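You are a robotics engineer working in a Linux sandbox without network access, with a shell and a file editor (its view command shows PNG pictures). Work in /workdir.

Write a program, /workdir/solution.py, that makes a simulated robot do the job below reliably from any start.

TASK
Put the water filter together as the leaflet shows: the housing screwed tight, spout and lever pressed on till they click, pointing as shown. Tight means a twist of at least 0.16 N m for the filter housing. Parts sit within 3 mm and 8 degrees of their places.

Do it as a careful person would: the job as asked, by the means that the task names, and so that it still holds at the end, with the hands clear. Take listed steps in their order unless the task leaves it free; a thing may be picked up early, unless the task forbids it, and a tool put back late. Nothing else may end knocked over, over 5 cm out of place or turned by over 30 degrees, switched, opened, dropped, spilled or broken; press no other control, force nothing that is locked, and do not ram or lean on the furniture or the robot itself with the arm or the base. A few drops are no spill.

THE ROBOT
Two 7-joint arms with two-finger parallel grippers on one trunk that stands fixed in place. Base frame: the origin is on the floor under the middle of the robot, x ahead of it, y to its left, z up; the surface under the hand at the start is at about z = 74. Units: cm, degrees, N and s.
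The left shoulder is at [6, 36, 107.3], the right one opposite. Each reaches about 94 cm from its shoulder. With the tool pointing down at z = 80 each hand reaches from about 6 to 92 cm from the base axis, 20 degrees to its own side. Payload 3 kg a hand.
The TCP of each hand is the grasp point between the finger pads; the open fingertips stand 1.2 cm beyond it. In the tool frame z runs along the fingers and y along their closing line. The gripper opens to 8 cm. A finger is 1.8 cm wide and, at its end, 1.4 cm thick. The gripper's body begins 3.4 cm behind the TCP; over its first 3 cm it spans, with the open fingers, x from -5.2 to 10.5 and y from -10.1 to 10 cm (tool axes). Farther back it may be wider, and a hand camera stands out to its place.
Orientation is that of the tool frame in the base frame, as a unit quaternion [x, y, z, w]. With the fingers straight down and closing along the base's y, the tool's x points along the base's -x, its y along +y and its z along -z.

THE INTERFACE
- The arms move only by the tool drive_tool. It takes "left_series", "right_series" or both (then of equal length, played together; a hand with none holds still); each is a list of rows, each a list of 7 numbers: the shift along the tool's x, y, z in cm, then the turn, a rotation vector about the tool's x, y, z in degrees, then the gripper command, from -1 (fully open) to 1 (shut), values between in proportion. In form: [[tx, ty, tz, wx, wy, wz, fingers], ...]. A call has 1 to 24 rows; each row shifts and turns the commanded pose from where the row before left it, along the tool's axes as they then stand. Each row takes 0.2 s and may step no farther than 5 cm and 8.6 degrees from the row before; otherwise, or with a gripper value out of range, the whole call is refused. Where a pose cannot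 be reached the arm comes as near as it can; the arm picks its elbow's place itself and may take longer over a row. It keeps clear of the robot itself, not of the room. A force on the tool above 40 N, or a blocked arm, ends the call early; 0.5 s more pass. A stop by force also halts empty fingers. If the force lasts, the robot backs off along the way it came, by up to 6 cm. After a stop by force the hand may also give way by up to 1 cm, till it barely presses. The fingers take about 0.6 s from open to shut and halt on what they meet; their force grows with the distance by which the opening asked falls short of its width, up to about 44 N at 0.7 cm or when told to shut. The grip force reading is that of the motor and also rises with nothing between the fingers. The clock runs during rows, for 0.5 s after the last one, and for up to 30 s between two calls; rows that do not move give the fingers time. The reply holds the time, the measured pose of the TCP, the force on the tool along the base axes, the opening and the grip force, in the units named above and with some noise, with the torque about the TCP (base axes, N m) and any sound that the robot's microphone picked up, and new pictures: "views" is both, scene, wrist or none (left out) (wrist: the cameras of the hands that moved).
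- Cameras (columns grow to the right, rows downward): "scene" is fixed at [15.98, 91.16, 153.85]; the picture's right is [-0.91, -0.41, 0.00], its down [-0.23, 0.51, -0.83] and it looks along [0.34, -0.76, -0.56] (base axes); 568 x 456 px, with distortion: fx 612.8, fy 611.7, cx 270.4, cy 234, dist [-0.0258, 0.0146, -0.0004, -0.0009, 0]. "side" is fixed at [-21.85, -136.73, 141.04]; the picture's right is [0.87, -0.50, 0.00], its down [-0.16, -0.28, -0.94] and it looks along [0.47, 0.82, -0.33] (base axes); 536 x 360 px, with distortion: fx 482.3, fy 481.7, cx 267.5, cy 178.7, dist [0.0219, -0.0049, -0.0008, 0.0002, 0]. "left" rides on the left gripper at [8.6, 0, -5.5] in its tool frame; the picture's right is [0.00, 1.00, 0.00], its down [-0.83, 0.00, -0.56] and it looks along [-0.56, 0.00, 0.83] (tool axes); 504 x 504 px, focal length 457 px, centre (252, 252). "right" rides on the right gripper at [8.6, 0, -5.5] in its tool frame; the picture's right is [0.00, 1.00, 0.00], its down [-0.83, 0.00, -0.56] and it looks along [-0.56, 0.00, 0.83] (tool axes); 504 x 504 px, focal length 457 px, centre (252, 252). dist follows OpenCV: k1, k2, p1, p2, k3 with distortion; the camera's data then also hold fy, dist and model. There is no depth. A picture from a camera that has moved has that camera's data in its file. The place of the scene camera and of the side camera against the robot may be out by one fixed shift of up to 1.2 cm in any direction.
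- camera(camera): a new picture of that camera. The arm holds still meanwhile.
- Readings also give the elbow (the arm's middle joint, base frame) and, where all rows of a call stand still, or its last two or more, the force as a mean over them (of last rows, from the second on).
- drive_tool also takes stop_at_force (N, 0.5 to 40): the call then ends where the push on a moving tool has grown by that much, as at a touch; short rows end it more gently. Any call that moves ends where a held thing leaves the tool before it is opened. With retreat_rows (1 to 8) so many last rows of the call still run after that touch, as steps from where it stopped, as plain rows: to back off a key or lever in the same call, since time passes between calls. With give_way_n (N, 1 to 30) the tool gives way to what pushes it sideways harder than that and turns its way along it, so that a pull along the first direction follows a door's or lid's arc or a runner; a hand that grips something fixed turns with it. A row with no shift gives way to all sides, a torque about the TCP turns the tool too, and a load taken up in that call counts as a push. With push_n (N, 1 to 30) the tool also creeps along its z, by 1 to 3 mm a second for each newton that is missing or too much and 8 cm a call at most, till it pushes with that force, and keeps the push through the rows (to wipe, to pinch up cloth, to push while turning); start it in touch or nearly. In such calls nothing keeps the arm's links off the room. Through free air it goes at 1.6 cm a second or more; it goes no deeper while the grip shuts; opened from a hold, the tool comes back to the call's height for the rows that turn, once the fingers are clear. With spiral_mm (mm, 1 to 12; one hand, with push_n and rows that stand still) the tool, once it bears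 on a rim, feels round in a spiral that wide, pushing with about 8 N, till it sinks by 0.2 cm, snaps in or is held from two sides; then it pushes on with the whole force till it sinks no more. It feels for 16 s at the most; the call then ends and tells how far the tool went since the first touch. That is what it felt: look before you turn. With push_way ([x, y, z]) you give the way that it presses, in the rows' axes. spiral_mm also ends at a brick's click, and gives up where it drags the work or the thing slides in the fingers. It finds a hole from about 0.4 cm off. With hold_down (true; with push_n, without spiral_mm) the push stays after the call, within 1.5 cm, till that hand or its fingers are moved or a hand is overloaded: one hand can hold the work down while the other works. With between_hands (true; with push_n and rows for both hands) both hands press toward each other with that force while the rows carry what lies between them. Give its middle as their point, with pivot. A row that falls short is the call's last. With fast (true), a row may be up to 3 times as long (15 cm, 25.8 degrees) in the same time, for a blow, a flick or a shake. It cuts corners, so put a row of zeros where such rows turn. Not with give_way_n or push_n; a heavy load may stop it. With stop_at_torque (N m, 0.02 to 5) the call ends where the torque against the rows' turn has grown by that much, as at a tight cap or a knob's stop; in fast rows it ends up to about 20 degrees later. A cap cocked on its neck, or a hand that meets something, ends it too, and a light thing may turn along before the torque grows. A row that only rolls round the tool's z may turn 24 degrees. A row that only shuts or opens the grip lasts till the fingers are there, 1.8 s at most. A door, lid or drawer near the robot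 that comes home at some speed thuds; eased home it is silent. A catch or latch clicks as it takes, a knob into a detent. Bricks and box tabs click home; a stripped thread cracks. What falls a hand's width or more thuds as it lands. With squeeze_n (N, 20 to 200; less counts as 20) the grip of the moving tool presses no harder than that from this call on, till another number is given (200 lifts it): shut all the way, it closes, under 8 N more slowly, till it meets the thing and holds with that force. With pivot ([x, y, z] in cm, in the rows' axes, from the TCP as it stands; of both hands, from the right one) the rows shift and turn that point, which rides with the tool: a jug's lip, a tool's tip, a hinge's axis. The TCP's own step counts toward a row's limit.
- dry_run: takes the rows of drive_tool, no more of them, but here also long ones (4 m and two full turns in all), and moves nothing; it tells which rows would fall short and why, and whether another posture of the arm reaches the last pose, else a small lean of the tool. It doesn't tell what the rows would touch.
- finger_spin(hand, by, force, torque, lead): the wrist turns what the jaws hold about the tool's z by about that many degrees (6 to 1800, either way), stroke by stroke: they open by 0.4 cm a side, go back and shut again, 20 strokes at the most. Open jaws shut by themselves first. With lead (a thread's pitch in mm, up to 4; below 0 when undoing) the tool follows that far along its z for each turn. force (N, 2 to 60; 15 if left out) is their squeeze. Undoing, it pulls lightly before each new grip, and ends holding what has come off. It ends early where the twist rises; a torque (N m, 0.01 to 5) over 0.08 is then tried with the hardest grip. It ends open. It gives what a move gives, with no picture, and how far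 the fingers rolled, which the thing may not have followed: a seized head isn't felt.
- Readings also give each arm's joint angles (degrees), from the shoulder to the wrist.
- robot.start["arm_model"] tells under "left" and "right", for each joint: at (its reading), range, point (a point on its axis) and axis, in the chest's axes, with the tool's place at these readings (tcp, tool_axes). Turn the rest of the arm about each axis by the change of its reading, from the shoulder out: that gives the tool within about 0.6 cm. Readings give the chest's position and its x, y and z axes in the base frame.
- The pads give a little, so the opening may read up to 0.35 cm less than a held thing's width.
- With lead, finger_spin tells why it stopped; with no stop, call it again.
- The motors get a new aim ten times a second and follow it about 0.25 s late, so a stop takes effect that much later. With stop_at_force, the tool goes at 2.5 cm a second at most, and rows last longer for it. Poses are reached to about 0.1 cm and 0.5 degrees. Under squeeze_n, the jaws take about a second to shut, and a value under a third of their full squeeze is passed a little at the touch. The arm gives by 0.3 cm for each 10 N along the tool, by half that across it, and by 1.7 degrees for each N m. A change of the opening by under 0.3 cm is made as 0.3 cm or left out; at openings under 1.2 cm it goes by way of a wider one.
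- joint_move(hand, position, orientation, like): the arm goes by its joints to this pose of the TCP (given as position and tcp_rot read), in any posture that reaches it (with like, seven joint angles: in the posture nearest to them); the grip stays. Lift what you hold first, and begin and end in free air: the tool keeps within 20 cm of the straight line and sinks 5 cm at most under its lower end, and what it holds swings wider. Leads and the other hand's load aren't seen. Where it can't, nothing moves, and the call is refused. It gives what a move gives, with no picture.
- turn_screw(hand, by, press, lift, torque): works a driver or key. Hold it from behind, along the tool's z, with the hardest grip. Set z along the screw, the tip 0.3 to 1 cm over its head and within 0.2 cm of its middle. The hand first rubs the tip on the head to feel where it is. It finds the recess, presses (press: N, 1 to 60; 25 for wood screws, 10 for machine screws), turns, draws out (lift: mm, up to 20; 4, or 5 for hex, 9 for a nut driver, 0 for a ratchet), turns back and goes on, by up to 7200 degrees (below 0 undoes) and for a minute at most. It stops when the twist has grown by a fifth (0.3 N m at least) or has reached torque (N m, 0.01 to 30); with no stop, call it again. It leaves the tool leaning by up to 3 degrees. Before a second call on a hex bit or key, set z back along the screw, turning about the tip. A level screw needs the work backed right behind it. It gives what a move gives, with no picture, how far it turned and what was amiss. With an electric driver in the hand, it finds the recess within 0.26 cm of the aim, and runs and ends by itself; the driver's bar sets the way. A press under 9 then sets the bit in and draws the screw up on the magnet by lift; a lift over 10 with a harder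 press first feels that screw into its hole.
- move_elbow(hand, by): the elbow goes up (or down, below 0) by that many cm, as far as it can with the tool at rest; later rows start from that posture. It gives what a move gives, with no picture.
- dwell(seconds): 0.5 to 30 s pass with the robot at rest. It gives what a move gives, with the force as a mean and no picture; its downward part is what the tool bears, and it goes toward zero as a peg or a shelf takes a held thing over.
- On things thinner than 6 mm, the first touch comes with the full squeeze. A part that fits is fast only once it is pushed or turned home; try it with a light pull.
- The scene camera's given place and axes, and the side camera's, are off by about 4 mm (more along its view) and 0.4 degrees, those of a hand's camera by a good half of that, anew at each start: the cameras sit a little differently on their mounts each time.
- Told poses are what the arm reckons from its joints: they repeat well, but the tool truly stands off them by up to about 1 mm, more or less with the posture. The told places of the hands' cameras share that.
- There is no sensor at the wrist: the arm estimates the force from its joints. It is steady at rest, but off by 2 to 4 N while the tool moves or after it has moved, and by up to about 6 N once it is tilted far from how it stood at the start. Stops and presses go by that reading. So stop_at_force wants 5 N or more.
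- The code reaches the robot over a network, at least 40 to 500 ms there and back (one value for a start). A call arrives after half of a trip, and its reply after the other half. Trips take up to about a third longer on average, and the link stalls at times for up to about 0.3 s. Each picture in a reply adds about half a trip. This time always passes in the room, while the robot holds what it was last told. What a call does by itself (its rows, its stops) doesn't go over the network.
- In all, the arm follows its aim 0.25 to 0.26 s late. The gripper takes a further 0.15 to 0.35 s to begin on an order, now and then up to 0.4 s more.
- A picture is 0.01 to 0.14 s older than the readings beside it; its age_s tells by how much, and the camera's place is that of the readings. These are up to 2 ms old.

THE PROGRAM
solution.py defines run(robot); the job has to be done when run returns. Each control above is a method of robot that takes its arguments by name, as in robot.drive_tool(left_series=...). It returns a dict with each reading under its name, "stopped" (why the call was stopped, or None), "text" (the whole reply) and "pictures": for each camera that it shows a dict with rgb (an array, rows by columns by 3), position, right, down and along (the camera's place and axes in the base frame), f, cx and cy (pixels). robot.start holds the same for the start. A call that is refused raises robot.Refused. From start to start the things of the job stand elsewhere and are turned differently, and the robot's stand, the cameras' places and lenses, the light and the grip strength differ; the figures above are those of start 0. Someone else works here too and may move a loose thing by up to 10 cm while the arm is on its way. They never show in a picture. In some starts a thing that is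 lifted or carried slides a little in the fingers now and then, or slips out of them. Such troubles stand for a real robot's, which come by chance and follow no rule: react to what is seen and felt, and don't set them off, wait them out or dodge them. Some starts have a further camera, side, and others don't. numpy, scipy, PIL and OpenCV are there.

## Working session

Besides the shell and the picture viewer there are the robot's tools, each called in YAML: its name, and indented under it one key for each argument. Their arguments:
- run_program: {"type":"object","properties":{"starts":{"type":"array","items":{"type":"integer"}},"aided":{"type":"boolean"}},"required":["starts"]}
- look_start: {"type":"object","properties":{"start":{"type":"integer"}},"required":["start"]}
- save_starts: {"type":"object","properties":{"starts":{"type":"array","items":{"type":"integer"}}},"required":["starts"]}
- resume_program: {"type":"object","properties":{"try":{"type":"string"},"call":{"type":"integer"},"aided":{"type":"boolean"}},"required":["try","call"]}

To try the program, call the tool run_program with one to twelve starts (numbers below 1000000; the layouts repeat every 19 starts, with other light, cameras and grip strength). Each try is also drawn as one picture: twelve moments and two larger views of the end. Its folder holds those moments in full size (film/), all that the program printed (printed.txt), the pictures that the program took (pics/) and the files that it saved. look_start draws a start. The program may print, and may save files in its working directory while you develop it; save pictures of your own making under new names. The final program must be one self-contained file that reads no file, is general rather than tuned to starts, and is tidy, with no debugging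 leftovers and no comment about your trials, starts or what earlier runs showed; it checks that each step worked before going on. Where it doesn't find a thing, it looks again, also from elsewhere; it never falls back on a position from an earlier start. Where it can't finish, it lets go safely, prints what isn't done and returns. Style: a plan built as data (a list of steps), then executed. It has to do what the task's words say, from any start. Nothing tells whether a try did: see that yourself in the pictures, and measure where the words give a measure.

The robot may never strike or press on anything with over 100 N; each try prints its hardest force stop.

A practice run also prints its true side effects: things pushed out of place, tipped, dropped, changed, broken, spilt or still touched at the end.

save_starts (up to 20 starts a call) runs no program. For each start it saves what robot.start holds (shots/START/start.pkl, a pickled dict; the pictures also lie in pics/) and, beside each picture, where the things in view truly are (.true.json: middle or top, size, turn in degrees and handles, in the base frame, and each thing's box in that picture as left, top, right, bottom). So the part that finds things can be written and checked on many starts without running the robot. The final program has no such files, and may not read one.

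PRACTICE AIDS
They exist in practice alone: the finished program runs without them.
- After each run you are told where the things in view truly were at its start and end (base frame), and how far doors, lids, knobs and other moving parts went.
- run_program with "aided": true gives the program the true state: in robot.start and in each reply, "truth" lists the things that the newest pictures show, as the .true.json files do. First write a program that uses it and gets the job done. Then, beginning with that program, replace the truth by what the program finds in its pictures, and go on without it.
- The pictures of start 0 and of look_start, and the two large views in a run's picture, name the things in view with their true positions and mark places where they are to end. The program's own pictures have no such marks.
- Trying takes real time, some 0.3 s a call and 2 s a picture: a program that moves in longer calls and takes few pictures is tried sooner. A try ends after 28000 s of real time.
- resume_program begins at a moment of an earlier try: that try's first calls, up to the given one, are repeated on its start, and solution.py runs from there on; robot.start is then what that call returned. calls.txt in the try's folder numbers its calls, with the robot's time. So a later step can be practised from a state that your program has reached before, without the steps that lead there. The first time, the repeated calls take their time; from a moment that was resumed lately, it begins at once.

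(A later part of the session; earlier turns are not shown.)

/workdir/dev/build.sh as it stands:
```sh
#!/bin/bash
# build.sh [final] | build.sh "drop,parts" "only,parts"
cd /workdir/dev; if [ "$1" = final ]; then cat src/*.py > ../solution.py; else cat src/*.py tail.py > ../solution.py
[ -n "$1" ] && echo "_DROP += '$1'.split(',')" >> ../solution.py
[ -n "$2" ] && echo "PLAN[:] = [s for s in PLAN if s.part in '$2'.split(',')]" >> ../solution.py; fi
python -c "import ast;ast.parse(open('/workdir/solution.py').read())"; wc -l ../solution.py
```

```bash
cd /workdir/dev && cat tail.py t4.py n.sh ed.py; cat lib.py; ls; ls /workdir; ls /workdir/* -d
```

```text
# ---- development logging
import pickle, time, traceback
np.set_printoptions(precision=2, suppress=True, linewidth=200)
_DROP=[]
_LOG, _NOTES, _ST = [], [], {'t': 0, 'truth': {}}
_CEN={'seal':('rubber seal',(0,0,.6)),'cartridge':('carbon cartridge',(0,0,3.65)),'sleeve':('pleated sleeve',(0,0,4.2)),'stopper':('cartridge stopper',(0,0,1.3)),'housing':('filter housing',(0,0,6.5)),'spout':('filter spout',(2.45,0,5.87)),'lever':('filter lever',(0,-1.05,.9)),'base':('water filter base',(0,.9,2.9)),'stand':('spout stand',(0,0,1.35))}
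def _say(*a): _NOTES.append(f"{len(_LOG)-1:3d} {_ST['t']:6.1f} "+' '.join(str(x) for x in a))
def _err(name, thing):
    t=_ST['truth'].get(_CEN[name][0]); c=carry(thing.pose,_CEN[name][1]); s=f"{name} {c} h{heading(thing.pose):.1f} l{lean(thing.pose):.1f}"
    return s+(f" ERR {c-t['centre']} true yaw {t['yaw']} tilt {t['tilt']}" if t else '')
def _inhand(o):
    j=_ST.get('job')
    if not j or 'left_position' not in o: return
    for h,a in j.arms.items():
        if a.load is None: _ST.pop(h,None); continue
        n=next((n for n,k in KINDS.items() if k.shape is a.load.shape),'seal'); t=[t for t in o.get('truth') or [] if t['name']==_CEN[n][0]]
        if not t: continue
        p=carry(inverse(frame(o[h+'_position'],Rotation.from_quat(o[h+'_tcp_rot']).as_matrix())),t[0]['centre'])
        p0=_ST.get(h,carry(a.load.pose,_CEN[n][1]))
        if np.linalg.norm(p-p0)>.25: _say('  SLID',n,p-p0,'tilt',t[0]['tilt'],'z',t[0]['centre'][2],'w',o[h+'_width']); p0=p
        _ST[h]=p0
def _moved(o):
    j=_ST.get('job'); last=_ST.setdefault('last',{})
    for t in o.get('truth') or []:
        if 'tilt' not in t or 'centre' not in t or t['name'].startswith('divider') or t['name']=='leaflet': continue
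        p=last.get(t['name']); last[t['name']]=t
        if p is None: continue
        near=min([np.linalg.norm(np.subtract(o[h+'_position'],t['centre'])) for h in('left','right') if h+'_position' in o] or [0])
        held=j and any(a.load is not None and _CEN[next((n for n,k in KINDS.items() if k.shape is a.load.shape),'seal')][0]==t['name'] for a in j.arms.values())
        d=np.subtract(t['centre'],p['centre'])
        if not held and (np.linalg.norm(d)>1.6 or abs(t['tilt']-p['tilt'])>10): _say('  MOVED',t['name'],d,'to',t['centre'],'tilt',t['tilt'],'dyaw',wrap(t['yaw']-p['yaw']),'hand',round(near))
    _ST['now']=last
def _state():
    n=_ST.get('now',{}); b=n.get('water filter base')
    if not b: return ''
    B=frame(b['centre'])@turn(Z,b['yaw'])@frame(-np.array(_CEN['base'][1]))
    return f"base {b['centre'][:2]} {b['yaw']} "+' '.join(f"{k} {carry(inverse(B),n[v[0]]['centre']).round(1)} y{wrap(n[v[0]]['yaw']-b['yaw']):.0f} t{n[v[0]]['tilt']}" for k,v in _CEN.items() if k==_ST.get('part') and v[0] in n)
class _Proxy:
    def __init__(s, robot): s._r = robot; s.start = robot.start; s.Refused = robot.Refused; _LOG.append(('start', {}, dict(robot.start)))
    def __getattr__(s, name):
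        def call(**kw):
            if len(_LOG)>650: raise RuntimeError('watchdog')
            j=_ST.get('job');a=j and j.holder
            if a and _ST.get('part') in _DROP and name=='drive_tool' and len(kw)==1 and len(rows:=list(kw.values())[0])>=5 and np.abs(np.array(rows)[:,:3]).sum()>8:
                _DROP.remove(_ST['part']);k=list(kw)[0];g=rows[0][6];z=a.pose[2,3];n=2
                wide=1-(a.grip.width+1.2)/4
                s._r.drive_tool(**{k:rows[:1]+[r[:6]+[wide] for r in rows[1:4]]});kw={k:[[0]*6+[g]]}
                o=dict(s._r.drive_tool(**kw));o['stopped']='the held thing left the tool';_LOG.append((name,kw,o));_say('FORCED DROP');_inhand(o);_moved(o);return o
            try: o = getattr(s._r, name)(**kw)
            except s.Refused as e: _LOG.append((name, kw, str(e))); _say('REFUSED',name,e); raise
            _LOG.append((name, kw, dict(o))); _ST['t']=o.get('time_s',_ST['t'])
            if name=='camera': _ST['truth']={t['name']:t for t in o.get('truth') or [] if 'centre' in t}
            _inhand(o); _moved(o)
            h='left' if 'left_series' in kw or kw.get('hand')=='left' else 'right'
            if o.get('stopped') or o.get('heard') or 'push_n' in kw: _say('   *',name,{k:v for k,v in kw.items() if 'series' not in k and k not in('position','like','orientation')},'|',str(o.get('stopped'))[:70],'| heard',o.get('heard'),'z',o[h+'_position'][2],'F',o[h+'_contact_force'],'T',o[h+'_wrist_torque'],'w',o[h+'_width'],'j7',o[h+'_joint angles'][6],_state())
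            return o
        return call
def _wrap(cls,name,after=None,before=None):
    f=getattr(cls,name)
    def g(*a,**k):
        if before: before(*a,**k)
        try: r=f(*a,**k)
        except Trouble as e:
            if not getattr(e,'said',0): _say('TROUBLE in',name,e); e.said=1
            raise
        if after: after(r,*a,**k)
        return r
    setattr(cls,name,g)
_fit=fit
def fit(*a,**k):
    r=_fit(*a,**k); _ST['sup']=r[1]; return r
_wrap(Search,'judge',lambda r,*a,**k:_ST.update(score=r[0]))
_wrap(Job,'note',lambda r,j,n,t:_say('  note',_err(n,t),f"sup {_ST.get('sup',0):.2f} score {_ST.get('score',0):.2f}"))
_wrap(Job,'see_load',lambda r,j,arm,*a:_say('  load',_err(next((n for n,k in KINDS.items() if k.shape is arm.load.shape),'seal'),arm.held),f"sup {r:.2f} w {arm.width} inhand {arm.load.pose[:3,3]}"))
_wrap(Job,'take',lambda r,j,s,leg:None,lambda j,s,leg:_say('TAKE',s.part,leg.arm.side,'tilt',round(lean(leg.grip.tool@DOWN)),'worth',round(leg.worth,1)))
for _n in 'survey look_for set_down seat tighten click see_on_base point_right rule_out_elsewhere put_away look_near'.split(): _wrap(Job,_n,None,lambda *a,_n=_n,**k:_say(_n.upper()))
_wrap(Job,'put');_wrap(Job,'tighten');_wrap(Job,'see_on_base',lambda r,*a:_say('  seen',r));_wrap(Job,'stroke',lambda r,j,*a:_say('  turned',round(j.turned),r));_wrap(Job,'do',None,lambda j,s:_ST.update(job=j,part=s.part))
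_run = run
def run(robot):
    try: _run(_Proxy(robot))
    except Exception: print(traceback.format_exc()[-100:]); _say(traceback.format_exc())
    finally: pickle.dump(_LOG, open('log.pkl', 'wb')); open('notes.txt','w').write('\n'.join(_NOTES)+'\n')
exec(open('/workdir/dev/lib.py').read())
D=pickle.load(open('drops.pkl','rb'))
class R: pass
N={'seal':'rubber seal','cartridge':'carbon cartridge','sleeve':'pleated sleeve','stopper':'cartridge stopper','housing':'filter housing','spout':'filter spout','lever':'filter lever','base':'water filter base','stand':'spout stand'}
for d in D:
    t=d['truth']['filter spout']
    if t['tilt']<20: continue
    V=[View(dict(rgb=v['rgb'],f=v['f'],cx=v['c'][0]+.5,cy=v['c'][1]+.5),v['pose'],[Thing(Fingers(v['w']),v['aim'])]) for v in d['views']]
    T=trues(d['truth'].values());S=Search(V,[x for k,x in T.items() if k!='filter spout' and d['truth'][k]['tilt']<8])
    s,th=S.find(KINDS['spout'],S.table_top())
    r=R();r.start=pickle.load(open(f'/workdir/shots/0/start.pkl','rb'));J=Job(r);J.survey=lambda *a:None;J.top=S.table_top()
    for n,k in N.items():
        if k in T: J.note(n,T[k])
    J.note('spout',th);st=PLAN[6];t0=time.time()
    rc=Reach(list(J.arms.values()),th.pose,st.equals,st.grips,J.room('spout'));print(rc.by_grip().round(1))
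    try: leg=J.next_leg(st);print(leg.worth,leg.arm.side,leg.to_seat,leg.grip.slack,lean(leg.start@leg.grip.tool@DOWN),lean(leg.end@leg.grip.tool@DOWN),time.time()-t0)
    except Trouble as e: print(e)
    for h in (4.2,5.5,7,8.2):
        G=[(s,t,g[0]) for t in (-80,-70,-62,-55,-48,48,55,62,70,80) for s in (90,270) for g in [grips(SPOUT,h,.9,(s,),(t,),depth=.9)] if g]
        gs=[g[2] for g in G];A=list(J.arms.values());room=J.room('spout')
        a=Reach(A,th.pose,[UPRIGHT],gs,room).by_grip();b=Reach(A,J.things['stand'].pose@STAND_HOLE,SPINS,gs,room).by_grip();c=Reach(A,raised(J.seat_of(st),.25),[UPRIGHT],gs,room).by_grip()
        print(h,len(G),[(s,t,round(x,1),round(y,1),round(z,1)) for (s,t,_),x,y,z in zip(G,a.tolist(),b.tolist(),c.tolist()) if np.isfinite(x)])
#!/bin/bash
# n.sh run-dir [pattern]: condensed notes
cat /workdir/runs/$1/notes.txt | sed 's/drive_tool//; s/stopped in row//; s/stop_at_//; s/(right hand)//; s/(left hand)//; s/the torque grew by.*| heard/TQ |/; s/the force on the tool changed.*| heard/FO |/; s/heard None//; s/true yaw/Y/; s/| None//g; s/, .push_way.: [^]]*]//' | grep -E "${2:-.}" | cut -c1-${3:-230}
def sub(f,a,b):
    f='/workdir/dev/src/'+f;s=open(f).read();assert s.count(a)==1,(f,a,s.count(a));open(f,'w').write(s.replace(a,b))
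def cut(f,a,b,new):
    f='/workdir/dev/src/'+f;s=open(f).read();i=s.index(a);j=s.index(b,i) if b else len(s);open(f,'w').write(s[:i]+new+s[j:])
import sys,glob,pickle,time,os
from PIL import Image
SRC=sorted(glob.glob('/workdir/dev/src/*.py'))
exec(compile(''.join(open(f).read() for f in SRC),'/workdir/dev/all.py','exec'))
open('/workdir/dev/all.py','w').write(''.join(open(f).read() for f in SRC))
np.set_printoptions(precision=3,suppress=True,linewidth=190)
def told(pic): return frame(pic['position'],Rotation.from_matrix(np.array([pic['right'],pic['down'],pic['along']]).T).as_matrix())
def tcp(st,h): return frame(st[h+'_position'],Rotation.from_quat(st[h+'_tcp_rot']).as_matrix())
def tile(ims,cols,out='/workdir/dev/m1.png'):
    h=max(i.shape[0] for i in ims);w=max(i.shape[1] for i in ims);M=np.zeros((h*((len(ims)+cols-1)//cols),w*cols,3),np.uint8)
    for k,i in enumerate(ims): M[(k//cols)*h:(k//cols)*h+i.shape[0],(k%cols)*w:(k%cols)*w+i.shape[1]]=i
    Image.fromarray(M).save(out)
def overlay(view,things,others=(),size=500,crop=True,solid=True,gamma=.8):
    P=[];C=[]
    for j,t in enumerate(things):
        p=carry(t.pose,t.shape.edges(carry(inverse(t.pose),view.eye))[0]);s=view.shows(view.project(p),0)
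        for b in list(others)+view.in_front+list(things)*solid: s[s]=~b.hides(p[s],view.eye)
        P.append(view.project(p[s]));C+=[[(0,255,0),(255,0,255),(255,255,0),(0,255,255)][j%4]]*s.sum()
    P=np.vstack(P);lo=np.zeros(2);n=504
    if crop and len(P):
        n=int(min(504,np.ptp(P,axis=0).max()+24));lo=np.clip(np.round((P.min(0)+P.max(0)-n)/2),0,504-n)
    x,y=lo.astype(int);k=size/n
    im=cv2.resize((255*(view.rgb[y:y+n,x:x+n]/255.)**gamma).astype(np.uint8),(size,size),interpolation=cv2.INTER_CUBIC if k>1 else cv2.INTER_AREA)
    for q,c in zip(P,C): cv2.circle(im,tuple(np.round(((q-lo+.5)*k-.5)*16).astype(int)),13,c,-1,cv2.LINE_AA,4)
    return np.ascontiguousarray(im[::-1,::-1])
NAMES={'rubber seal':SEAL,'carbon cartridge':CARTRIDGE,'pleated sleeve':SLEEVE,'cartridge stopper':STOPPER,'filter housing':HOUSING,'filter spout':SPOUT,'filter lever':LEVER,'water filter base':BASE,'spout stand':STAND}
CEN={'rubber seal':(0,0,.6),'carbon cartridge':(0,0,3.65),'pleated sleeve':(0,0,4.2),'cartridge stopper':(0,0,1.3),'filter housing':(0,0,6.5),'filter spout':(2.45,0,5.87),'filter lever':(0,-1.05,.9),'water filter base':(0,.9,2.9),'spout stand':(0,0,1.35)}
def trues(truth): return {t['name']:Thing(NAMES[t['name']],frame(t['centre'])@turn(Z,t['yaw'])@turn(Y,t['tilt'])@frame(-np.array(CEN[t['name']]))) for t in truth if t['name'] in NAMES}
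def loadviews(*files):
    L=sum([pickle.load(open(f if '/' in f else f'/workdir/runs/{f}/log.pkl','rb')) for f in files],[]);best={'left':(0,CAMERA),'right':(0,CAMERA)};out=[]
    for n,h,st,pic in L:
        if best[h][0]<.88:
            f,s=fit(Thing(Fingers(st[h+'_width']),np.eye(4)),[View(pic,CAMERA,[])],[],np.array([.17,.17,.3,.03,.03,.15]),CAMERA,solid=False)
            if s>max(.75,best[h][0]): best[h]=(s,inverse(f.pose)@CAMERA)
    for n,h,st,pic in L:
        tool=told(pic)@inverse(CAMERA);v=View(pic,tool@best[h][1],[Thing(Fingers(st[h+'_width']),tool)]);v.name,v.h,v.st,v.tool=n,h,st,tool;v.T=trues(st.get('truth') or []);out.append(v)
    return out
import json
def layout(s):
    T={}
    for k in(s%19,s%19+19):
        for f in glob.glob(f'/workdir/shots/{k}/pics/*.true.json'):
            j=json.load(open(f));j=j['things'] if isinstance(j,dict) else j
            T.update({x.shape:x for x in trues([t for t in j if 'centre' in t]).values()})
    return T
PAL={'table':(200,180,130),'pale':(255,255,255),'glass':(120,220,220),'blue':(0,0,255),'red':(255,0,0),'wood':(150,80,0),'dark':(70,0,90)}
def paintpic(v,op=None):
    im=np.zeros((504,504,3),np.uint8)
    for k,c in PAL.items(): im[v.paints&PAINTS[k]>0]=c
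    if op is not None: im[~op]//=3
    return im[::-1,::-1]
all.py
build.sh
c1.py
close.pkl
col.py
drops.pkl
e1.py
e2.py
e28.py
e29.py
e3.py
e30.py
e31.py
e32.py
e33.py
ed.py
exp_head.py
g1.py
g2.py
g3.py
geo.py
head0.py
k1.py
k2.py
k3.py
k4.py
k5.py
k6.py
k7.py
k8.py
k9.py
leaf_all.png
lever_views.pkl
lib.py
list.py
list.txt
looks_spout.pkl
looks_spout1.pkl
m1.png
m2.png
mont.py
mountL1.npy
n.sh
o1.txt
o2.txt
old
p1.py
p1a.txt
p1b.txt
q1.py
q10.py
q2.py
q3.py
q4.py
q5.py
q6.py
q7.py
q8.py
q9.py
r1.py
r10.py
r11.py
r2.py
r3.py
r4.py
r5.py
r6.py
r7.py
r8.py
r9.py
rp.py
s1.py
s2.py
s3.py
s4.py
src
src_027
src_v1
t1.py
t2.py
t3.py
t4.py
t5.py
t6.py
t7.py
t8.py
t9.py
tail.py
v0.py
x1.py
x2.py
dev
pics
runs
shots
solution.py
start0
/workdir/dev
/workdir/pics
/workdir/runs
/workdir/shots
/workdir/solution.py
/workdir/start0
```

```bash
cd /workdir/dev && ./build.sh && ls /workdir/runs | tail -12
```

```text
1868 ../solution.py
027_start76
027_start77
028_start75
029_start73
030_start69
031_start74
032_start62
032_start68
032_start69
032_start71
032_start73
032_start76
```

run_program:
  starts: [78,79,80,81,82,83]
  aided: true

```text
start 78: the program ran to its end; ended at 433 s after 234 calls; force stops 0; side effects: wf carbon on the floor; picture: runs/033_start78/film.png
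truly, at the start (base frame, cm): water filter base middle [69.7, 3.2, 76.9], turned -103.0 degrees; rubber seal middle [63.3, -12.3, 74.6], turned 93.0 degrees; carbon cartridge middle [43.8, 18.8, 77.6], turned 153.0 degrees; pleated sleeve middle [55.4, 17.8, 78.2], turned 5.0 degrees; cartridge stopper middle [62.0, -25.0, 75.3], turned 39.0 degrees; filter housing middle [50.8, -1.7, 77.6], turned 40.0 degrees; filter spout middle [49.3, -25.0, 81.1], turned -74.0 degrees; filter lever middle [56.4, 24.9, 74.9], turned 0.0 degrees; divider middle [51.5, -42.9, 77.0], turned -180.0 degrees; spout stand middle [48.0, -20.5, 75.3], turned -74.0 degrees; divider middle [51.5, -47.1, 77.0], turned -180.0 degrees; divider rack middle [51.5, -45.0, 75.1], turned -90.0 degrees; upper tier middle [67.5, -40.0, 75.6], turned -180.0 degrees; inner lid middle [67.5, -49.5, 74.9], turned -180.0 degrees; sesame brittle packet middle [58.5, 41.8, 75.3], turned -2.0 degrees; leaflet middle [89.2, -0.6, 87.3], turned -89.0 degrees
truly, at the end (base frame, cm): water filter base middle [69.7, 3.2, 76.9], turned -103.0 degrees; rubber seal middle [69.5, 6.6, 77.2], turned 93.0 degrees; carbon cartridge middle [43.8, 23.3, 1.7], turned 125.0 degrees; pleated sleeve middle [55.4, 17.8, 78.2], turned 5.0 degrees; cartridge stopper middle [62.0, -25.0, 75.3], turned 39.0 degrees; filter housing middle [50.8, -1.7, 77.6], turned 40.0 degrees; filter spout middle [49.3, -25.0, 81.1], turned -74.0 degrees; filter lever middle [56.4, 24.9, 74.9], turned 0.0 degrees; divider middle [51.5, -47.1, 77.0], turned -180.0 degrees; divider middle [51.5, -42.9, 77.0], turned -180.0 degrees; teal mailer right front ear middle [45.6, 58.4, 74.1], turned to -0.0 degrees (shut 90.0, open 0.0); divider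 rack middle [51.5, -45.0, 75.1], turned -90.0 degrees; teal mailer right inner wall middle [53.5, 51.8, 74.1], turned to 0.0 degrees (shut 90.0, open 0.0); teal mailer right wall top middle [53.5, 54.8, 74.1], turned to 0.0 degrees (shut 90.0, open 0.0); teal mailer right outer wall middle [53.5, 57.7, 74.1], turned to -0.0 degrees (shut 90.0, open 0.0); teal mailer front wall middle [45.5, 69.0, 74.1], turned to 0.0 degrees (shut 90.0, open 0.0)
truly, parts that move: teal mailer right front ear turns from 90 (shut) to 0 (open) degrees: -0 at the start, -0 to -0 on the way, -0 at the end; teal mailer right inner wall turns from 90 (shut) to 0 (open) degrees: 0 at the start, 0 to 0 on the way, 0 at the end; teal mailer right wall top turns from 90 (shut) to 0 (open) degrees: 0 at the start, 0 to 0 on the way, 0 at the end; teal mailer right outer wall turns from 90 (shut) to 0 (open) degrees: -0 at the start, -0 to -0 on the way, -0 at the end; teal mailer front wall turns from 90 (shut) to 0 (open) degrees: 0 at the start, 0 to 0 on the way, 0 at the end; teal mailer right back ear turns from 90 (shut) to 0 (open) degrees: 0 at the start, 0 to 0 on the way, 0 at the end
Not done: put the cartridge on: no hand can bring the cartridge to its seat
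Not done: put the sleeve on
Not done: put the stopper on
Not done: put the housing on
Not done: screw the housing tight
Not done: press the spout on till it clicks
Not done: press the lever on till it clicks

start 79: the program ran to its end; ended at 447 s after 235 calls; force stops 0; side effects: none; picture: runs/033_start79/film.png
truly, at the start (base frame, cm): water filter base middle [53.5, 11.3, 76.9], turned 80.0 degrees; rubber seal middle [35.9, -11.3, 74.6], turned 140.0 degrees; carbon cartridge middle [39.0, 16.3, 77.6], turned 84.0 degrees; pleated sleeve middle [48.5, 26.6, 78.2], turned -161.0 degrees; cartridge stopper middle [37.3, 1.6, 75.3], turned -55.0 degrees; filter housing middle [55.6, -12.8, 77.6], turned -127.0 degrees; filter spout middle [43.3, -11.4, 81.1], turned -86.0 degrees; filter lever middle [40.9, 33.9, 74.9], turned 42.0 degrees; sesame brittle packet middle [48.5, 51.8, 75.3], turned -2.0 degrees; upper tier middle [57.5, -30.0, 75.6], turned -180.0 degrees; spout stand middle [43.0, -6.7, 75.3], turned -86.0 degrees; inner lid middle [57.5, -39.5, 74.9], turned -180.0 degrees; teal mailer right inner wall middle [43.5, 61.8, 74.1], turned to 0.0 degrees (shut 90.0, open 0.0); divider middle [41.5, -32.9, 77.0], turned -180.0 degrees; leaflet middle [82.7, 7.0, 87.3], turned -93.0 degrees; teal mailer right wall top middle [43.5, 64.8, 74.1], turned to 0.0 degrees (shut 90.0, open 0.0)
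truly, at the end (base frame, cm): water filter base middle [53.9, 11.5, 76.9], turned 76.0 degrees; rubber seal middle [53.9, 8.1, 77.2], turned 149.0 degrees; carbon cartridge middle [54.0, 8.1, 81.4], turned 83.0 degrees; pleated sleeve middle [54.1, 8.1, 80.8], turned -161.0 degrees; cartridge stopper middle [54.0, 8.1, 85.5], turned -53.0 degrees; filter housing middle [54.0, 8.1, 83.1], turned -118.0 degrees; filter spout middle [54.9, 19.1, 83.0], turned 75.0 degrees; filter lever middle [59.4, 14.8, 78.0], turned 75.0 degrees; omelette cup middle [42.5, -59.5, 76.1], turned -99.0 degrees; sesame brittle packet middle [48.5, 51.8, 75.3], turned -2.0 degrees; divider middle [41.5, -37.1, 77.0], turned -180.0 degrees; teal mailer right inner wall middle [43.5, 61.8, 74.1], turned to 0.0 degrees (shut 90.0, open 0.0); bean cup middle [42.0, -69.0, 76.1], turned -84.0 degrees; rice tier middle [54.5, -55.0, 76.1], turned -90.0 degrees; divider middle [41.5, -32.9, 77.0], turned -180.0 degrees; teal mailer right wall top middle [43.5, 64.8, 74.1], turned to 0.0 degrees (shut 90.0, open 0.0)
truly, parts that move: teal mailer right inner wall turns from 90 (shut) to 0 (open) degrees: 0 at the start, 0 to 0 on the way, 0 at the end; teal mailer right wall top turns from 90 (shut) to 0 (open) degrees: 0 at the start, 0 to 0 on the way, 0 at the end; teal mailer right front ear turns from 90 (shut) to 0 (open) degrees: -0 at the start, -0 to -0 on the way, -0 at the end; teal mailer right outer wall turns from 90 (shut) to 0 (open) degrees: -0 at the start, -0 to -0 on the way, -0 at the end; teal mailer right back ear turns from 90 (shut) to 0 (open) degrees: 0 at the start, 0 to 0 on the way, 0 at the end; teal mailer front wall turns from 90 (shut) to 0 (open) degrees: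 0 at the start, 0 to 0 on the way, 0 at the end

start 80: the program ran to its end; ended at 505 s after 249 calls; force stops 0; side effects: none; picture: runs/033_start80/film.png
truly, at the start (base frame, cm): water filter base middle [66.1, 0.2, 76.9], turned 83.0 degrees; rubber seal middle [54.9, 9.0, 74.6], turned 79.0 degrees; carbon cartridge middle [49.5, 15.0, 77.6], turned 80.0 degrees; pleated sleeve middle [79.4, 17.3, 78.2], turned -88.0 degrees; cartridge stopper middle [44.3, -18.5, 75.3], turned -99.0 degrees; filter housing middle [72.2, -20.0, 77.6], turned -78.0 degrees; filter spout middle [57.7, -22.8, 81.1], turned -76.0 degrees; filter lever middle [54.8, 18.6, 74.9], turned -14.0 degrees; sesame brittle packet middle [58.5, 36.8, 75.3], turned -2.0 degrees; spout stand middle [56.5, -18.3, 75.3], turned -76.0 degrees; teal mailer right inner wall middle [53.5, 46.9, 74.1], turned to 0.0 degrees (shut 90.0, open 0.0); divider middle [51.5, -47.9, 77.0], turned -180.0 degrees; teal mailer right wall top middle [53.5, 49.8, 74.1], turned to 0.0 degrees (shut 90.0, open 0.0); divider middle [51.5, -52.1, 77.0], turned -180.0 degrees; divider rack middle [51.5, -50.0, 75.1], turned -90.0 degrees; teal mailer right outer wall middle [53.5, 52.8, 74.1], turned to -0.0 degrees (shut 90.0, open 0.0)
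truly, at the end (base frame, cm): water filter base middle [66.3, 0.3, 76.9], turned 82.0 degrees; rubber seal middle [66.7, -3.1, 77.2], turned 70.0 degrees; carbon cartridge middle [66.8, -3.1, 81.4], turned 70.0 degrees; pleated sleeve middle [66.8, -3.1, 80.8], turned -97.0 degrees; cartridge stopper middle [66.8, -3.2, 85.5], turned -93.0 degrees; filter housing middle [66.7, -3.1, 83.1], turned 129.0 degrees; filter spout middle [66.5, 8.0, 83.0], turned 82.0 degrees; filter lever middle [71.5, 4.1, 78.0], turned 82.0 degrees; divider middle [51.5, -52.1, 77.0], turned -180.0 degrees; divider middle [51.5, -47.9, 77.0], turned -180.0 degrees; teal mailer right front ear middle [45.6, 53.4, 74.1], turned to -0.0 degrees (shut 90.0, open 0.0); divider rack middle [51.5, -50.0, 75.1], turned -90.0 degrees; teal mailer front wall middle [45.5, 64.0, 74.1], turned to 0.0 degrees (shut 90.0, open 0.0); teal mailer right outer wall middle [53.5, 52.8, 74.1], turned to -0.0 degrees (shut 90.0, open 0.0); teal mailer right wall top middle [53.5, 49.8, 74.1], turned to 0.0 degrees (shut 90.0, open 0.0); teal mailer right inner wall middle [53.5, 46.9, 74.1], turned to 0.0 degrees (shut 90.0, open 0.0)
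truly, parts that move: teal mailer right inner wall turns from 90 (shut) to 0 (open) degrees: 0 at the start, 0 to 0 on the way, 0 at the end; teal mailer right wall top turns from 90 (shut) to 0 (open) degrees: 0 at the start, 0 to 0 on the way, 0 at the end; teal mailer right outer wall turns from 90 (shut) to 0 (open) degrees: -0 at the start, -0 to -0 on the way, -0 at the end; teal mailer right back ear turns from 90 (shut) to 0 (open) degrees: 0 at the start, 0 to 0 on the way, 0 at the end; teal mailer right front ear turns from 90 (shut) to 0 (open) degrees: -0 at the start, -0 to -0 on the way, -0 at the end; teal mailer front wall turns from 90 (shut) to 0 (open) degrees: 0 at the start, 0 to 0 on the way, 0 at the end; teal mailer left front ear turns from 90 (shut) to 0 (open) degrees: -0 at the start, -0 to -0 on the way, -0 at the end; teal mailer right lid wing turns from 90 (shut) to 0 (open) degrees: 0 at the start, 0 to 0 on the way, 0 at the end

start 81: the program ran to its end; ended at 522 s after 270 calls; force stops 0; side effects: none; picture: runs/033_start81/film.png
truly, at the start (base frame, cm): water filter base middle [55.6, -5.1, 76.9], turned -76.0 degrees; rubber seal middle [61.2, 21.6, 74.6], turned -30.0 degrees; carbon cartridge middle [66.8, 28.8, 77.6], turned 51.0 degrees; pleated sleeve middle [33.7, 27.1, 78.2], turned 13.0 degrees; cartridge stopper middle [55.3, -20.6, 75.3], turned -56.0 degrees; filter housing middle [37.8, 7.3, 77.6], turned -91.0 degrees; filter spout middle [38.6, -23.5, 81.1], turned -81.0 degrees; filter lever middle [53.0, 13.4, 74.9], turned -172.0 degrees; sesame brittle packet middle [48.5, 41.8, 75.3], turned -2.0 degrees; leaflet middle [76.8, -9.3, 87.3], turned -95.0 degrees; upper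 tier middle [57.5, -40.0, 75.6], turned -180.0 degrees; teal mailer right inner wall middle [43.5, 51.8, 74.1], turned to 0.0 degrees (shut 90.0, open 0.0); inner lid middle [57.5, -49.5, 74.9], turned -180.0 degrees; divider middle [41.5, -42.9, 77.0], turned -180.0 degrees; teal mailer right wall top middle [43.5, 54.8, 74.1], turned to 0.0 degrees (shut 90.0, open 0.0); divider middle [41.5, -47.1, 77.0], turned -180.0 degrees
truly, at the end (base frame, cm): water filter base middle [55.5, -4.9, 76.9], turned -78.0 degrees; rubber seal middle [53.9, -1.9, 77.2], turned -34.0 degrees; carbon cartridge middle [53.9, -1.9, 81.4], turned 46.0 degrees; pleated sleeve middle [54.0, -1.9, 80.8], turned 11.0 degrees; cartridge stopper middle [53.9, -1.9, 85.5], turned -60.0 degrees; filter housing middle [53.9, -1.9, 83.1], turned -168.0 degrees; filter spout middle [58.0, -12.2, 83.0], turned -78.0 degrees; filter lever middle [52.0, -10.3, 78.0], turned -77.0 degrees; divider middle [41.5, -47.1, 77.0], turned -180.0 degrees; divider middle [41.5, -42.9, 77.0], turned -180.0 degrees; divider rack middle [41.5, -45.0, 75.1], turned -90.0 degrees; teal mailer right inner wall middle [43.5, 51.8, 74.1], turned to 0.0 degrees (shut 90.0, open 0.0); teal mailer right wall top middle [43.5, 54.8, 74.1], turned to 0.0 degrees (shut 90.0, open 0.0); teal mailer right front ear middle [35.6, 58.4, 74.1], turned to -0.0 degrees (shut 90.0, open 0.0); teal mailer right outer wall middle [43.5, 57.7, 74.1], turned to -0.0 degrees (shut 90.0, open 0.0); sesame brittle packet middle [48.5, 41.8, 75.3], turned -2.0 degrees
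truly, parts that move: teal mailer right inner wall turns from 90 (shut) to 0 (open) degrees: 0 at the start, 0 to 0 on the way, 0 at the end; teal mailer right wall top turns from 90 (shut) to 0 (open) degrees: 0 at the start, 0 to 0 on the way, 0 at the end; teal mailer right front ear turns from 90 (shut) to 0 (open) degrees: -0 at the start, -0 to -0 on the way, -0 at the end; teal mailer right outer wall turns from 90 (shut) to 0 (open) degrees: -0 at the start, -0 to -0 on the way, -0 at the end; teal mailer right back ear turns from 90 (shut) to 0 (open) degrees: 0 at the start, 0 to 0 on the way, 0 at the end; teal mailer front wall turns from 90 (shut) to 0 (open) degrees: 0 at the start, 0 to 0 on the way, 0 at the end; teal mailer right lid wing turns from 90 (shut) to 0 (open) degrees: 0 at the start, 0 to 0 on the way, 0 at the end

start 82: the program ran to its end; ended at 460 s after 246 calls; force stops 0; side effects: none; picture: runs/033_start82/film.png
truly, at the start (base frame, cm): water filter base middle [67.5, -3.3, 76.9], turned -130.0 degrees; rubber seal middle [43.4, 10.4, 74.6], turned -156.0 degrees; carbon cartridge middle [61.1, 21.6, 77.6], turned 40.0 degrees; pleated sleeve middle [49.1, -1.5, 78.2], turned -163.0 degrees; cartridge stopper middle [44.5, -10.7, 75.3], turned -49.0 degrees; filter housing middle [71.3, -22.5, 77.6], turned 109.0 degrees; filter spout middle [56.8, -27.2, 81.1], turned -91.0 degrees; filter lever middle [49.7, 13.2, 74.9], turned 127.0 degrees; divider middle [51.5, -42.9, 77.0], turned -180.0 degrees; divider middle [51.5, -47.1, 77.0], turned -180.0 degrees; upper tier middle [67.5, -40.0, 75.6], turned -180.0 degrees; spout stand middle [56.8, -22.6, 75.3], turned -91.0 degrees; divider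 rack middle [51.5, -45.0, 75.1], turned -90.0 degrees; inner lid middle [67.5, -49.5, 74.9], turned -180.0 degrees; sesame brittle packet middle [58.5, 41.8, 75.3], turned -2.0 degrees; rice tier middle [64.5, -65.0, 76.1], turned -90.0 degrees
truly, at the end (base frame, cm): water filter base middle [67.3, -2.6, 76.9], turned -135.0 degrees; rubber seal middle [69.1, 0.3, 77.2], turned -150.0 degrees; carbon cartridge middle [69.0, 0.4, 81.4], turned 39.0 degrees; pleated sleeve middle [69.1, 0.3, 80.8], turned -163.0 degrees; cartridge stopper middle [69.1, 0.4, 85.5], turned -49.0 degrees; filter housing middle [69.0, 0.4, 83.1], turned 95.0 degrees; filter spout middle [62.5, -8.6, 83.0], turned -137.0 degrees; filter lever middle [60.9, -2.5, 78.0], turned -135.0 degrees; divider middle [51.5, -47.1, 77.0], turned -180.0 degrees; divider middle [51.5, -42.9, 77.0], turned -180.0 degrees; teal mailer right front ear middle [45.6, 58.4, 74.1], turned to -0.0 degrees (shut 90.0, open 0.0); divider rack middle [51.5, -45.0, 75.1], turned -90.0 degrees; teal mailer right inner wall middle [53.5, 51.9, 74.1], turned to 0.0 degrees (shut 90.0, open 0.0); teal mailer right outer wall middle [53.5, 57.8, 74.1], turned to -0.0 degrees (shut 90.0, open 0.0); teal mailer front wall middle [45.5, 69.0, 74.1], turned to 0.0 degrees (shut 90.0, open 0.0); omelette cup middle [52.5, -69.5, 76.1], turned -99.0 degrees
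truly, parts that move: teal mailer right front ear turns from 90 (shut) to 0 (open) degrees: -0 at the start, -0 to -0 on the way, -0 at the end; teal mailer right inner wall turns from 90 (shut) to 0 (open) degrees: 0 at the start, 0 to 0 on the way, 0 at the end; teal mailer right outer wall turns from 90 (shut) to 0 (open) degrees: -0 at the start, -0 to -0 on the way, -0 at the end; teal mailer front wall turns from 90 (shut) to 0 (open) degrees: 0 at the start, 0 to 0 on the way, 0 at the end; teal mailer right back ear turns from 90 (shut) to 0 (open) degrees: 0 at the start, 0 to 0 on the way, 0 at the end; teal mailer left front ear turns from 90 (shut) to 0 (open) degrees: -0 at the start, -0 to -0 on the way, -0 at the end

start 83: the program ran to its end; ended at 455 s after 224 calls; force stops 0; side effects: none; picture: runs/033_start83/film.png
truly, at the start (base frame, cm): water filter base middle [48.0, -8.4, 76.9], turned 13.0 degrees; rubber seal middle [65.1, -9.3, 74.6], turned 36.0 degrees; carbon cartridge middle [71.5, 17.1, 77.6], turned 100.0 degrees; pleated sleeve middle [47.2, 7.1, 78.2], turned -90.0 degrees; cartridge stopper middle [31.5, -9.6, 75.3], turned 31.0 degrees; filter housing middle [59.2, -28.7, 77.6], turned 44.0 degrees; filter spout middle [45.7, -37.6, 81.1], turned -66.0 degrees; filter lever middle [63.4, 0.9, 74.9], turned -161.0 degrees; leaflet middle [80.8, -7.5, 87.3], turned -90.0 degrees; spout stand middle [43.8, -33.3, 75.3], turned -66.0 degrees; divider middle [41.5, -52.9, 77.0], turned -180.0 degrees; upper tier middle [57.5, -50.0, 75.6], turned -180.0 degrees; sesame brittle packet middle [48.5, 31.8, 75.3], turned -2.0 degrees; divider middle [41.5, -57.1, 77.0], turned -180.0 degrees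; divider rack middle [41.5, -55.0, 75.1], turned -90.0 degrees
truly, at the end (base frame, cm): water filter base middle [48.2, -8.2, 76.9], turned 11.0 degrees; rubber seal middle [45.1, -9.8, 77.2], turned 29.0 degrees; carbon cartridge middle [45.1, -9.8, 81.4], turned 96.0 degrees; pleated sleeve middle [45.1, -9.8, 80.8], turned -95.0 degrees; cartridge stopper middle [45.1, -9.8, 85.5], turned 29.0 degrees; filter housing middle [45.1, -9.7, 83.1], turned 153.0 degrees; filter spout middle [55.5, -5.8, 83.0], turned 12.0 degrees; filter lever middle [53.5, -11.8, 78.0], turned 10.0 degrees; divider middle [41.5, -52.9, 77.0], turned -180.0 degrees; divider middle [41.5, -57.1, 77.0], turned -180.0 degrees; divider rack middle [41.5, -55.0, 75.1], turned -90.0 degrees; teal mailer right outer wall middle [43.5, 47.7, 74.1], turned to -0.0 degrees (shut 90.0, open 0.0); teal mailer middle [43.5, 59.0, 74.1], turned -90.0 degrees; teal mailer right wall top middle [43.5, 44.8, 74.1], turned to 0.0 degrees (shut 90.0, open 0.0); teal mailer right inner wall middle [43.5, 41.8, 74.1], turned to 0.0 degrees (shut 90.0, open 0.0); teal mailer right back ear middle [51.4, 48.4, 74.1], turned to 0.0 degrees (shut 90.0, open 0.0)
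truly, parts that move: teal mailer right outer wall turns from 90 (shut) to 0 (open) degrees: -0 at the start, -0 to -0 on the way, -0 at the end; teal mailer right wall top turns from 90 (shut) to 0 (open) degrees: 0 at the start, 0 to 0 on the way, 0 at the end; teal mailer right inner wall turns from 90 (shut) to 0 (open) degrees: 0 at the start, 0 to 0 on the way, 0 at the end; teal mailer right back ear turns from 90 (shut) to 0 (open) degrees: 0 at the start, 0 to 0 on the way, 0 at the end; teal mailer back wall turns from 90 (shut) to 0 (open) degrees: -0 at the start, -0 to -0 on the way, -0 at the end; teal mailer right lid wing turns from 90 (shut) to 0 (open) degrees: 0 at the start, 0 to 0 on the way, 0 at the end; teal mailer right front ear turns from 90 (shut) to 0 (open) degrees: -0 at the start, -0 to -0 on the way, -0 at the end; teal mailer front wall turns from 90 (shut) to 0 (open) degrees: 0 at the start, 0 to 0 on the way, 0 at the end
```

```bash
cd /workdir/dev && ./n.sh 033_start78 '.' 200 | sed -n 20,90p; for s in 79 80 81 82 83; do echo == $s; ./n.sh 033_start$s 'TROUBLE|SLID|MOVED|REFUSED' 170; done
```

```text
 33   65.1   note seal [69.56  6.58 77.2 ] h-102.6 l0.0 ERR [-0.04 -0.02 -3.7 ] Y 94.0 tilt 0 sup 0.19 score 0.58
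 36   68.8 SEE_ON_BASE
 36   68.8   note base [69.72  3.17 76.9 ] h-102.4 l0.0 ERR [ 0.02 -0.03 -0.  ] Y -103.0 tilt 0 sup 0.60 score 0.58
 36   68.8   note seal [69.54  6.6  77.14] h-102.4 l0.1 ERR [ 0.04  0.   -0.06] Y 93.0 tilt 0 sup 0.53 score 1.07
 36   68.8   seen True
 36   68.8 TAKE cartridge right tilt 0 worth 6.0
 45   87.4   note cartridge [43.8  18.72 77.63] h-149.1 l0.1 ERR [-0.   -0.08  0.03] Y 153.0 tilt 0 sup 0.53 score 1.31
 47   88.8   load cartridge [43.7  18.71 79.53] h-149.0 l1.2 ERR [-0.1  -0.19 -0.27] Y 153.0 tilt 0 sup 1.71 w 3.34 inhand [-0.18 -0.01  4.78]
 47   88.8 SEAT
 48   92.0   SLID cartridge [-24.93  -5.29  67.56] tilt 122 z 20.4 w 0.0
 48   92.0    *  {} |  5 : the held thing left the tool; the comma |  z 88.87 F [-1.0, -0.8, 1.9] T [0.09, -0.09, -0.08] w 0.0 j7 -155.2 base [69.7, 3.2] -103.0 cartridge [  4.6 -46.4 -53.6] y170 t122
 48   92.0 TROUBLE in seat a part slipped out of the right hand
 49   93.3   MOVED carbon cartridge [ 21.2  13.9 -18.7] to [43.8, 23.3, 1.7] tilt 90 dyaw 58.0 hand 87
 49   93.3    *  {}  | heard thud z 88.87 F [-1.0, -0.7, 1.9] T [0.08, -0.1, -0.09] w 5.17 j7 -155.3 base [69.7, 3.2] -103.0 cartridge [-13.8 -28.9 -72.3] y-132 t90
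 50   94.7 LOOK_FOR
 50   94.7 LOOK_NEAR
 56  104.9   note base [69.6   3.28 76.89] h-102.3 l0.0 ERR [-0.1   0.08 -0.01] Y -103.0 tilt 0 sup 0.71 score 1.62
 56  104.9   note housing [50.82 -1.6  77.59] h29.9 l90.0 ERR [ 0.02  0.1  -0.01] Y 40.0 tilt 90 sup 0.59 score 1.40
 56  104.9   note sleeve [55.39 17.84 78.2 ] h-0.5 l0.0 ERR [-0.01  0.04 -0.  ] Y 5.0 tilt 0 sup 0.73 score 1.67
 56  104.9   note lever [56.35 24.96 74.89] h0.5 l0.0 ERR [-0.05  0.06 -0.01] Y 0.0 tilt 0 sup 0.81 score 1.57
 56  104.9 SURVEY
 69  125.0   note base [69.62  3.29 76.89] h-102.4 l0.0 ERR [-0.08  0.09 -0.01] Y -103.0 tilt 0 sup 0.63 score 1.53
 69  125.0   note housing [50.83 -1.81 77.58] h39.8 l90.0 ERR [ 0.03 -0.11 -0.02] Y 40.0 tilt 90 sup 0.50 score 1.28
 69  125.0   note stand [ 47.92 -20.9   75.35] h-74.5 l0.0 sup 0.63 score 1.52
 69  125.0   note sleeve [55.36 17.84 78.19] h-0.4 l0.0 ERR [-0.04  0.04 -0.01] Y 5.0 tilt 0 sup 0.71 score 1.60
 69  125.0   note stopper [ 61.77 -25.22  75.29] h0.8 l0.0 ERR [-0.23 -0.22 -0.01] Y 39.0 tilt 0 sup 0.74 score 1.61
 69  125.0   note lever [56.34 24.99 74.89] h0.4 l0.0 ERR [-0.06  0.09 -0.01] Y 0.0 tilt 0 sup 0.81 score 1.54
 69  125.0   note spout [ 49.17 -25.17  81.09] h-74.4 l3.0 ERR [-0.13 -0.17 -0.01] Y -74.0 tilt 3 sup 0.70 score 1.33
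 69  125.0 SURVEY
 87  157.5   note base [69.61  3.3  76.89] h-102.7 l0.0 ERR [-0.09  0.1  -0.01] Y -103.0 tilt 0 sup 0.64 score 1.54
 87  157.5   note housing [50.77 -1.74 77.58] h38.6 l90.0 ERR [-0.03 -0.04 -0.02] Y 40.0 tilt 90 sup 0.53 score 1.31
 87  157.5   note stand [ 47.89 -20.84  75.34] h-74.5 l0.0 sup 0.64 score 1.55
 87  157.5   note sleeve [55.35 17.84 78.19] h-0.2 l0.0 ERR [-0.05  0.04 -0.01] Y 5.0 tilt 0 sup 0.71 score 1.60
 87  157.5   note stopper [ 61.79 -25.28  75.28] h0.8 l0.0 ERR [-0.21 -0.28 -0.02] Y 39.0 tilt 0 sup 0.74 score 1.60
 87  157.5   note lever [56.35 25.   74.88] h0.4 l0.0 ERR [-0.05  0.1  -0.02] Y 0.0 tilt 0 sup 0.81 score 1.53
 87  157.5   note spout [ 49.17 -25.23  81.08] h-74.3 l3.0 ERR [-0.13 -0.23 -0.02] Y -74.0 tilt 3 sup 0.67 score 1.32
 87  157.5 TROUBLE in look_for the cartridge is not to be seen
 87  157.5 LOOK_FOR
 87  157.5 LOOK_NEAR
 92  171.0   note base [69.56  3.31 76.89] h-102.4 l0.0 ERR [-0.14  0.11 -0.01] Y -103.0 tilt 0 sup 0.71 score 1.61
 92  171.0   note housing [50.79 -1.57 77.58] h38.3 l90.0 ERR [-0.01  0.13 -0.02] Y 40.0 tilt 90 sup 0.59 score 1.39
 92  171.0   note sleeve [55.35 17.84 78.19] h-0.2 l0.0 ERR [-0.05  0.04 -0.01] Y 5.0 tilt 0 sup 0.75 score 1.68
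 92  171.0   note lever [56.31 24.96 74.88] h0.3 l0.0 ERR [-0.09  0.06 -0.02] Y 0.0 tilt 0 sup 0.81 score 1.55
 92  171.0 SURVEY
105  189.7   note base [69.63  3.3  76.88] h-102.3 l0.0 ERR [-0.07  0.1  -0.02] Y -103.0 tilt 0 sup 0.62 score 1.52
105  189.7   note housing [50.83 -1.8  77.57] h40.0 l90.0 ERR [ 0.03 -0.1  -0.03] Y 40.0 tilt 90 sup 0.50 score 1.27
105  189.7   note stand [ 47.91 -20.87  75.34] h-74.6 l0.0 sup 0.63 score 1.53
105  189.7   note sleeve [55.36 17.85 78.18] h-0.3 l0.0 ERR [-0.04  0.05 -0.02] Y 5.0 tilt 0 sup 0.70 score 1.59
105  189.7   note stopper [ 61.76 -25.23  75.27] h1.1 l0.0 ERR [-0.24 -0.23 -0.03] Y 39.0 tilt 0 sup 0.74 score 1.61
105  189.7   note lever [56.34 25.   74.87] h0.2 l0.0 ERR [-0.06  0.1  -0.03] Y 0.0 tilt 0 sup 0.81 score 1.52
105  189.7   note spout [ 49.15 -25.19  81.07] h-74.3 l3.0 ERR [-0.15 -0.19 -0.03] Y -74.0 tilt 3 sup 0.69 score 1.33
105  189.7 SURVEY
123  222.2   note base [69.62  3.26 76.88] h-102.6 l0.0 ERR [-0.08  0.06 -0.02] Y -103.0 tilt 0 sup 0.64 score 1.55
123  222.2   note housing [50.78 -1.79 77.56] h39.4 l90.0 ERR [-0.02 -0.09 -0.04] Y 40.0 tilt 90 sup 0.54 score 1.33
123  222.2   note stand [ 47.88 -20.84  75.34] h-74.7 l0.0 sup 0.64 score 1.55
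123  222.2   note sleeve [55.37 17.82 78.18] h-0.3 l0.0 ERR [-0.03  0.02 -0.02] Y 5.0 tilt 0 sup 0.71 score 1.62
123  222.2   note stopper [ 61.79 -25.29  75.27] h1.3 l0.0 ERR [-0.21 -0.29 -0.03] Y 39.0 tilt 0 sup 0.75 score 1.62
123  222.2   note lever [56.34 24.98 74.87] h0.2 l0.0 ERR [-0.06  0.08 -0.03] Y 0.0 tilt 0 sup 0.81 score 1.54
123  222.2   note spout [ 49.2  -25.26  81.07] h-74.4 l3.0 ERR [-0.1  -0.26 -0.03] Y -74.0 tilt 3 sup 0.66 score 1.29
123  222.2 TROUBLE in look_for the cartridge is not to be seen
123  222.2 LOOK_FOR
123  222.2 LOOK_NEAR
128  235.8   note base [69.58  3.29 76.88] h-102.2 l0.0 ERR [-0.12  0.09 -0.02] Y -103.0 tilt 0 sup 0.71 score 1.60
128  235.8   note housing [50.8  -1.6  77.56] h39.7 l90.0 ERR [ 0.    0.1  -0.04] Y 40.0 tilt 90 sup 0.58 score 1.38
128  235.8   note sleeve [55.35 17.83 78.18] h-0.3 l0.0 ERR [-0.05  0.03 -0.02] Y 5.0 tilt 0 sup 0.75 score 1.69
128  235.8   note lever [56.32 24.95 74.87] h0.7 l0.0 ERR [-0.08  0.05 -0.03] Y 0.0 tilt 0 sup 0.81 score 1.55
128  235.8 SURVEY
141  255.9   note base [69.64  3.26 76.88] h-102.3 l0.0 ERR [-0.06  0.06 -0.02] Y -103.0 tilt 0 sup 0.63 score 1.52
141  255.9   note housing [50.82 -1.81 77.55] h40.2 l90.0 ERR [ 0.02 -0.11 -0.05] Y 40.0 tilt 90 sup 0.51 score 1.30
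141  255.9   note stand [ 47.92 -20.89  75.34] h-74.6 l0.0 sup 0.63 score 1.54
141  255.9   note sleeve [55.36 17.81 78.18] h-0.1 l0.0 ERR [-0.04  0.01 -0.02] Y 5.0 tilt 0 sup 0.73 score 1.62
== 79
 33   68.3   SLID seal [ 0.07  0.08 -0.34] tilt 3 z 78.7 w 2.49
== 80
106  205.8   SLID housing [ 0.15 -0.14  0.19] tilt 90 z 79.7 w 3.8
== 81
 75  140.1   MOVED rubber seal [ 0.   0.1 -2.3] to [54.0, -2.0, 77.2] tilt 0 dyaw 0.0 hand 5
 82  154.2   MOVED pleated sleeve [ 1.4 -4.2  0. ] to [35.1, 22.9, 78.2] tilt 0 dyaw 0.0 hand 10
 83  156.4   MOVED pleated sleeve [ 1.2 -3.9  0. ] to [36.3, 19.0, 78.2] tilt 0 dyaw 1.0 hand 12
 84  156.4 TROUBLE in take the sleeve is not where it was
== 82
 33   66.0   SLID seal [ 0.27 -0.   -0.2 ] tilt 4 z 78.4 w 2.48
108  198.2   SLID housing [-0.17  0.22  0.23] tilt 90 z 79.6 w 3.84
124  229.0   SLID housing [-0.41  0.   -0.04] tilt 1 z 82.8 w 3.84
174  337.1 REFUSED joint_move it found no way there; nothing moved
174  337.1 TROUBLE in take the left arm fell short: it found no way there; nothing moved
178  343.2 TROUBLE in take the spout is not where it was
== 83
 32   63.3   MOVED rubber seal [ 0.1  0.  -1.6] to [45.0, -10.0, 77.2] tilt 0 dyaw 1.0 hand 2
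 87  167.2   SLID stopper [0.02 0.04 0.52] tilt 0 z 88.4 w 1.64
```

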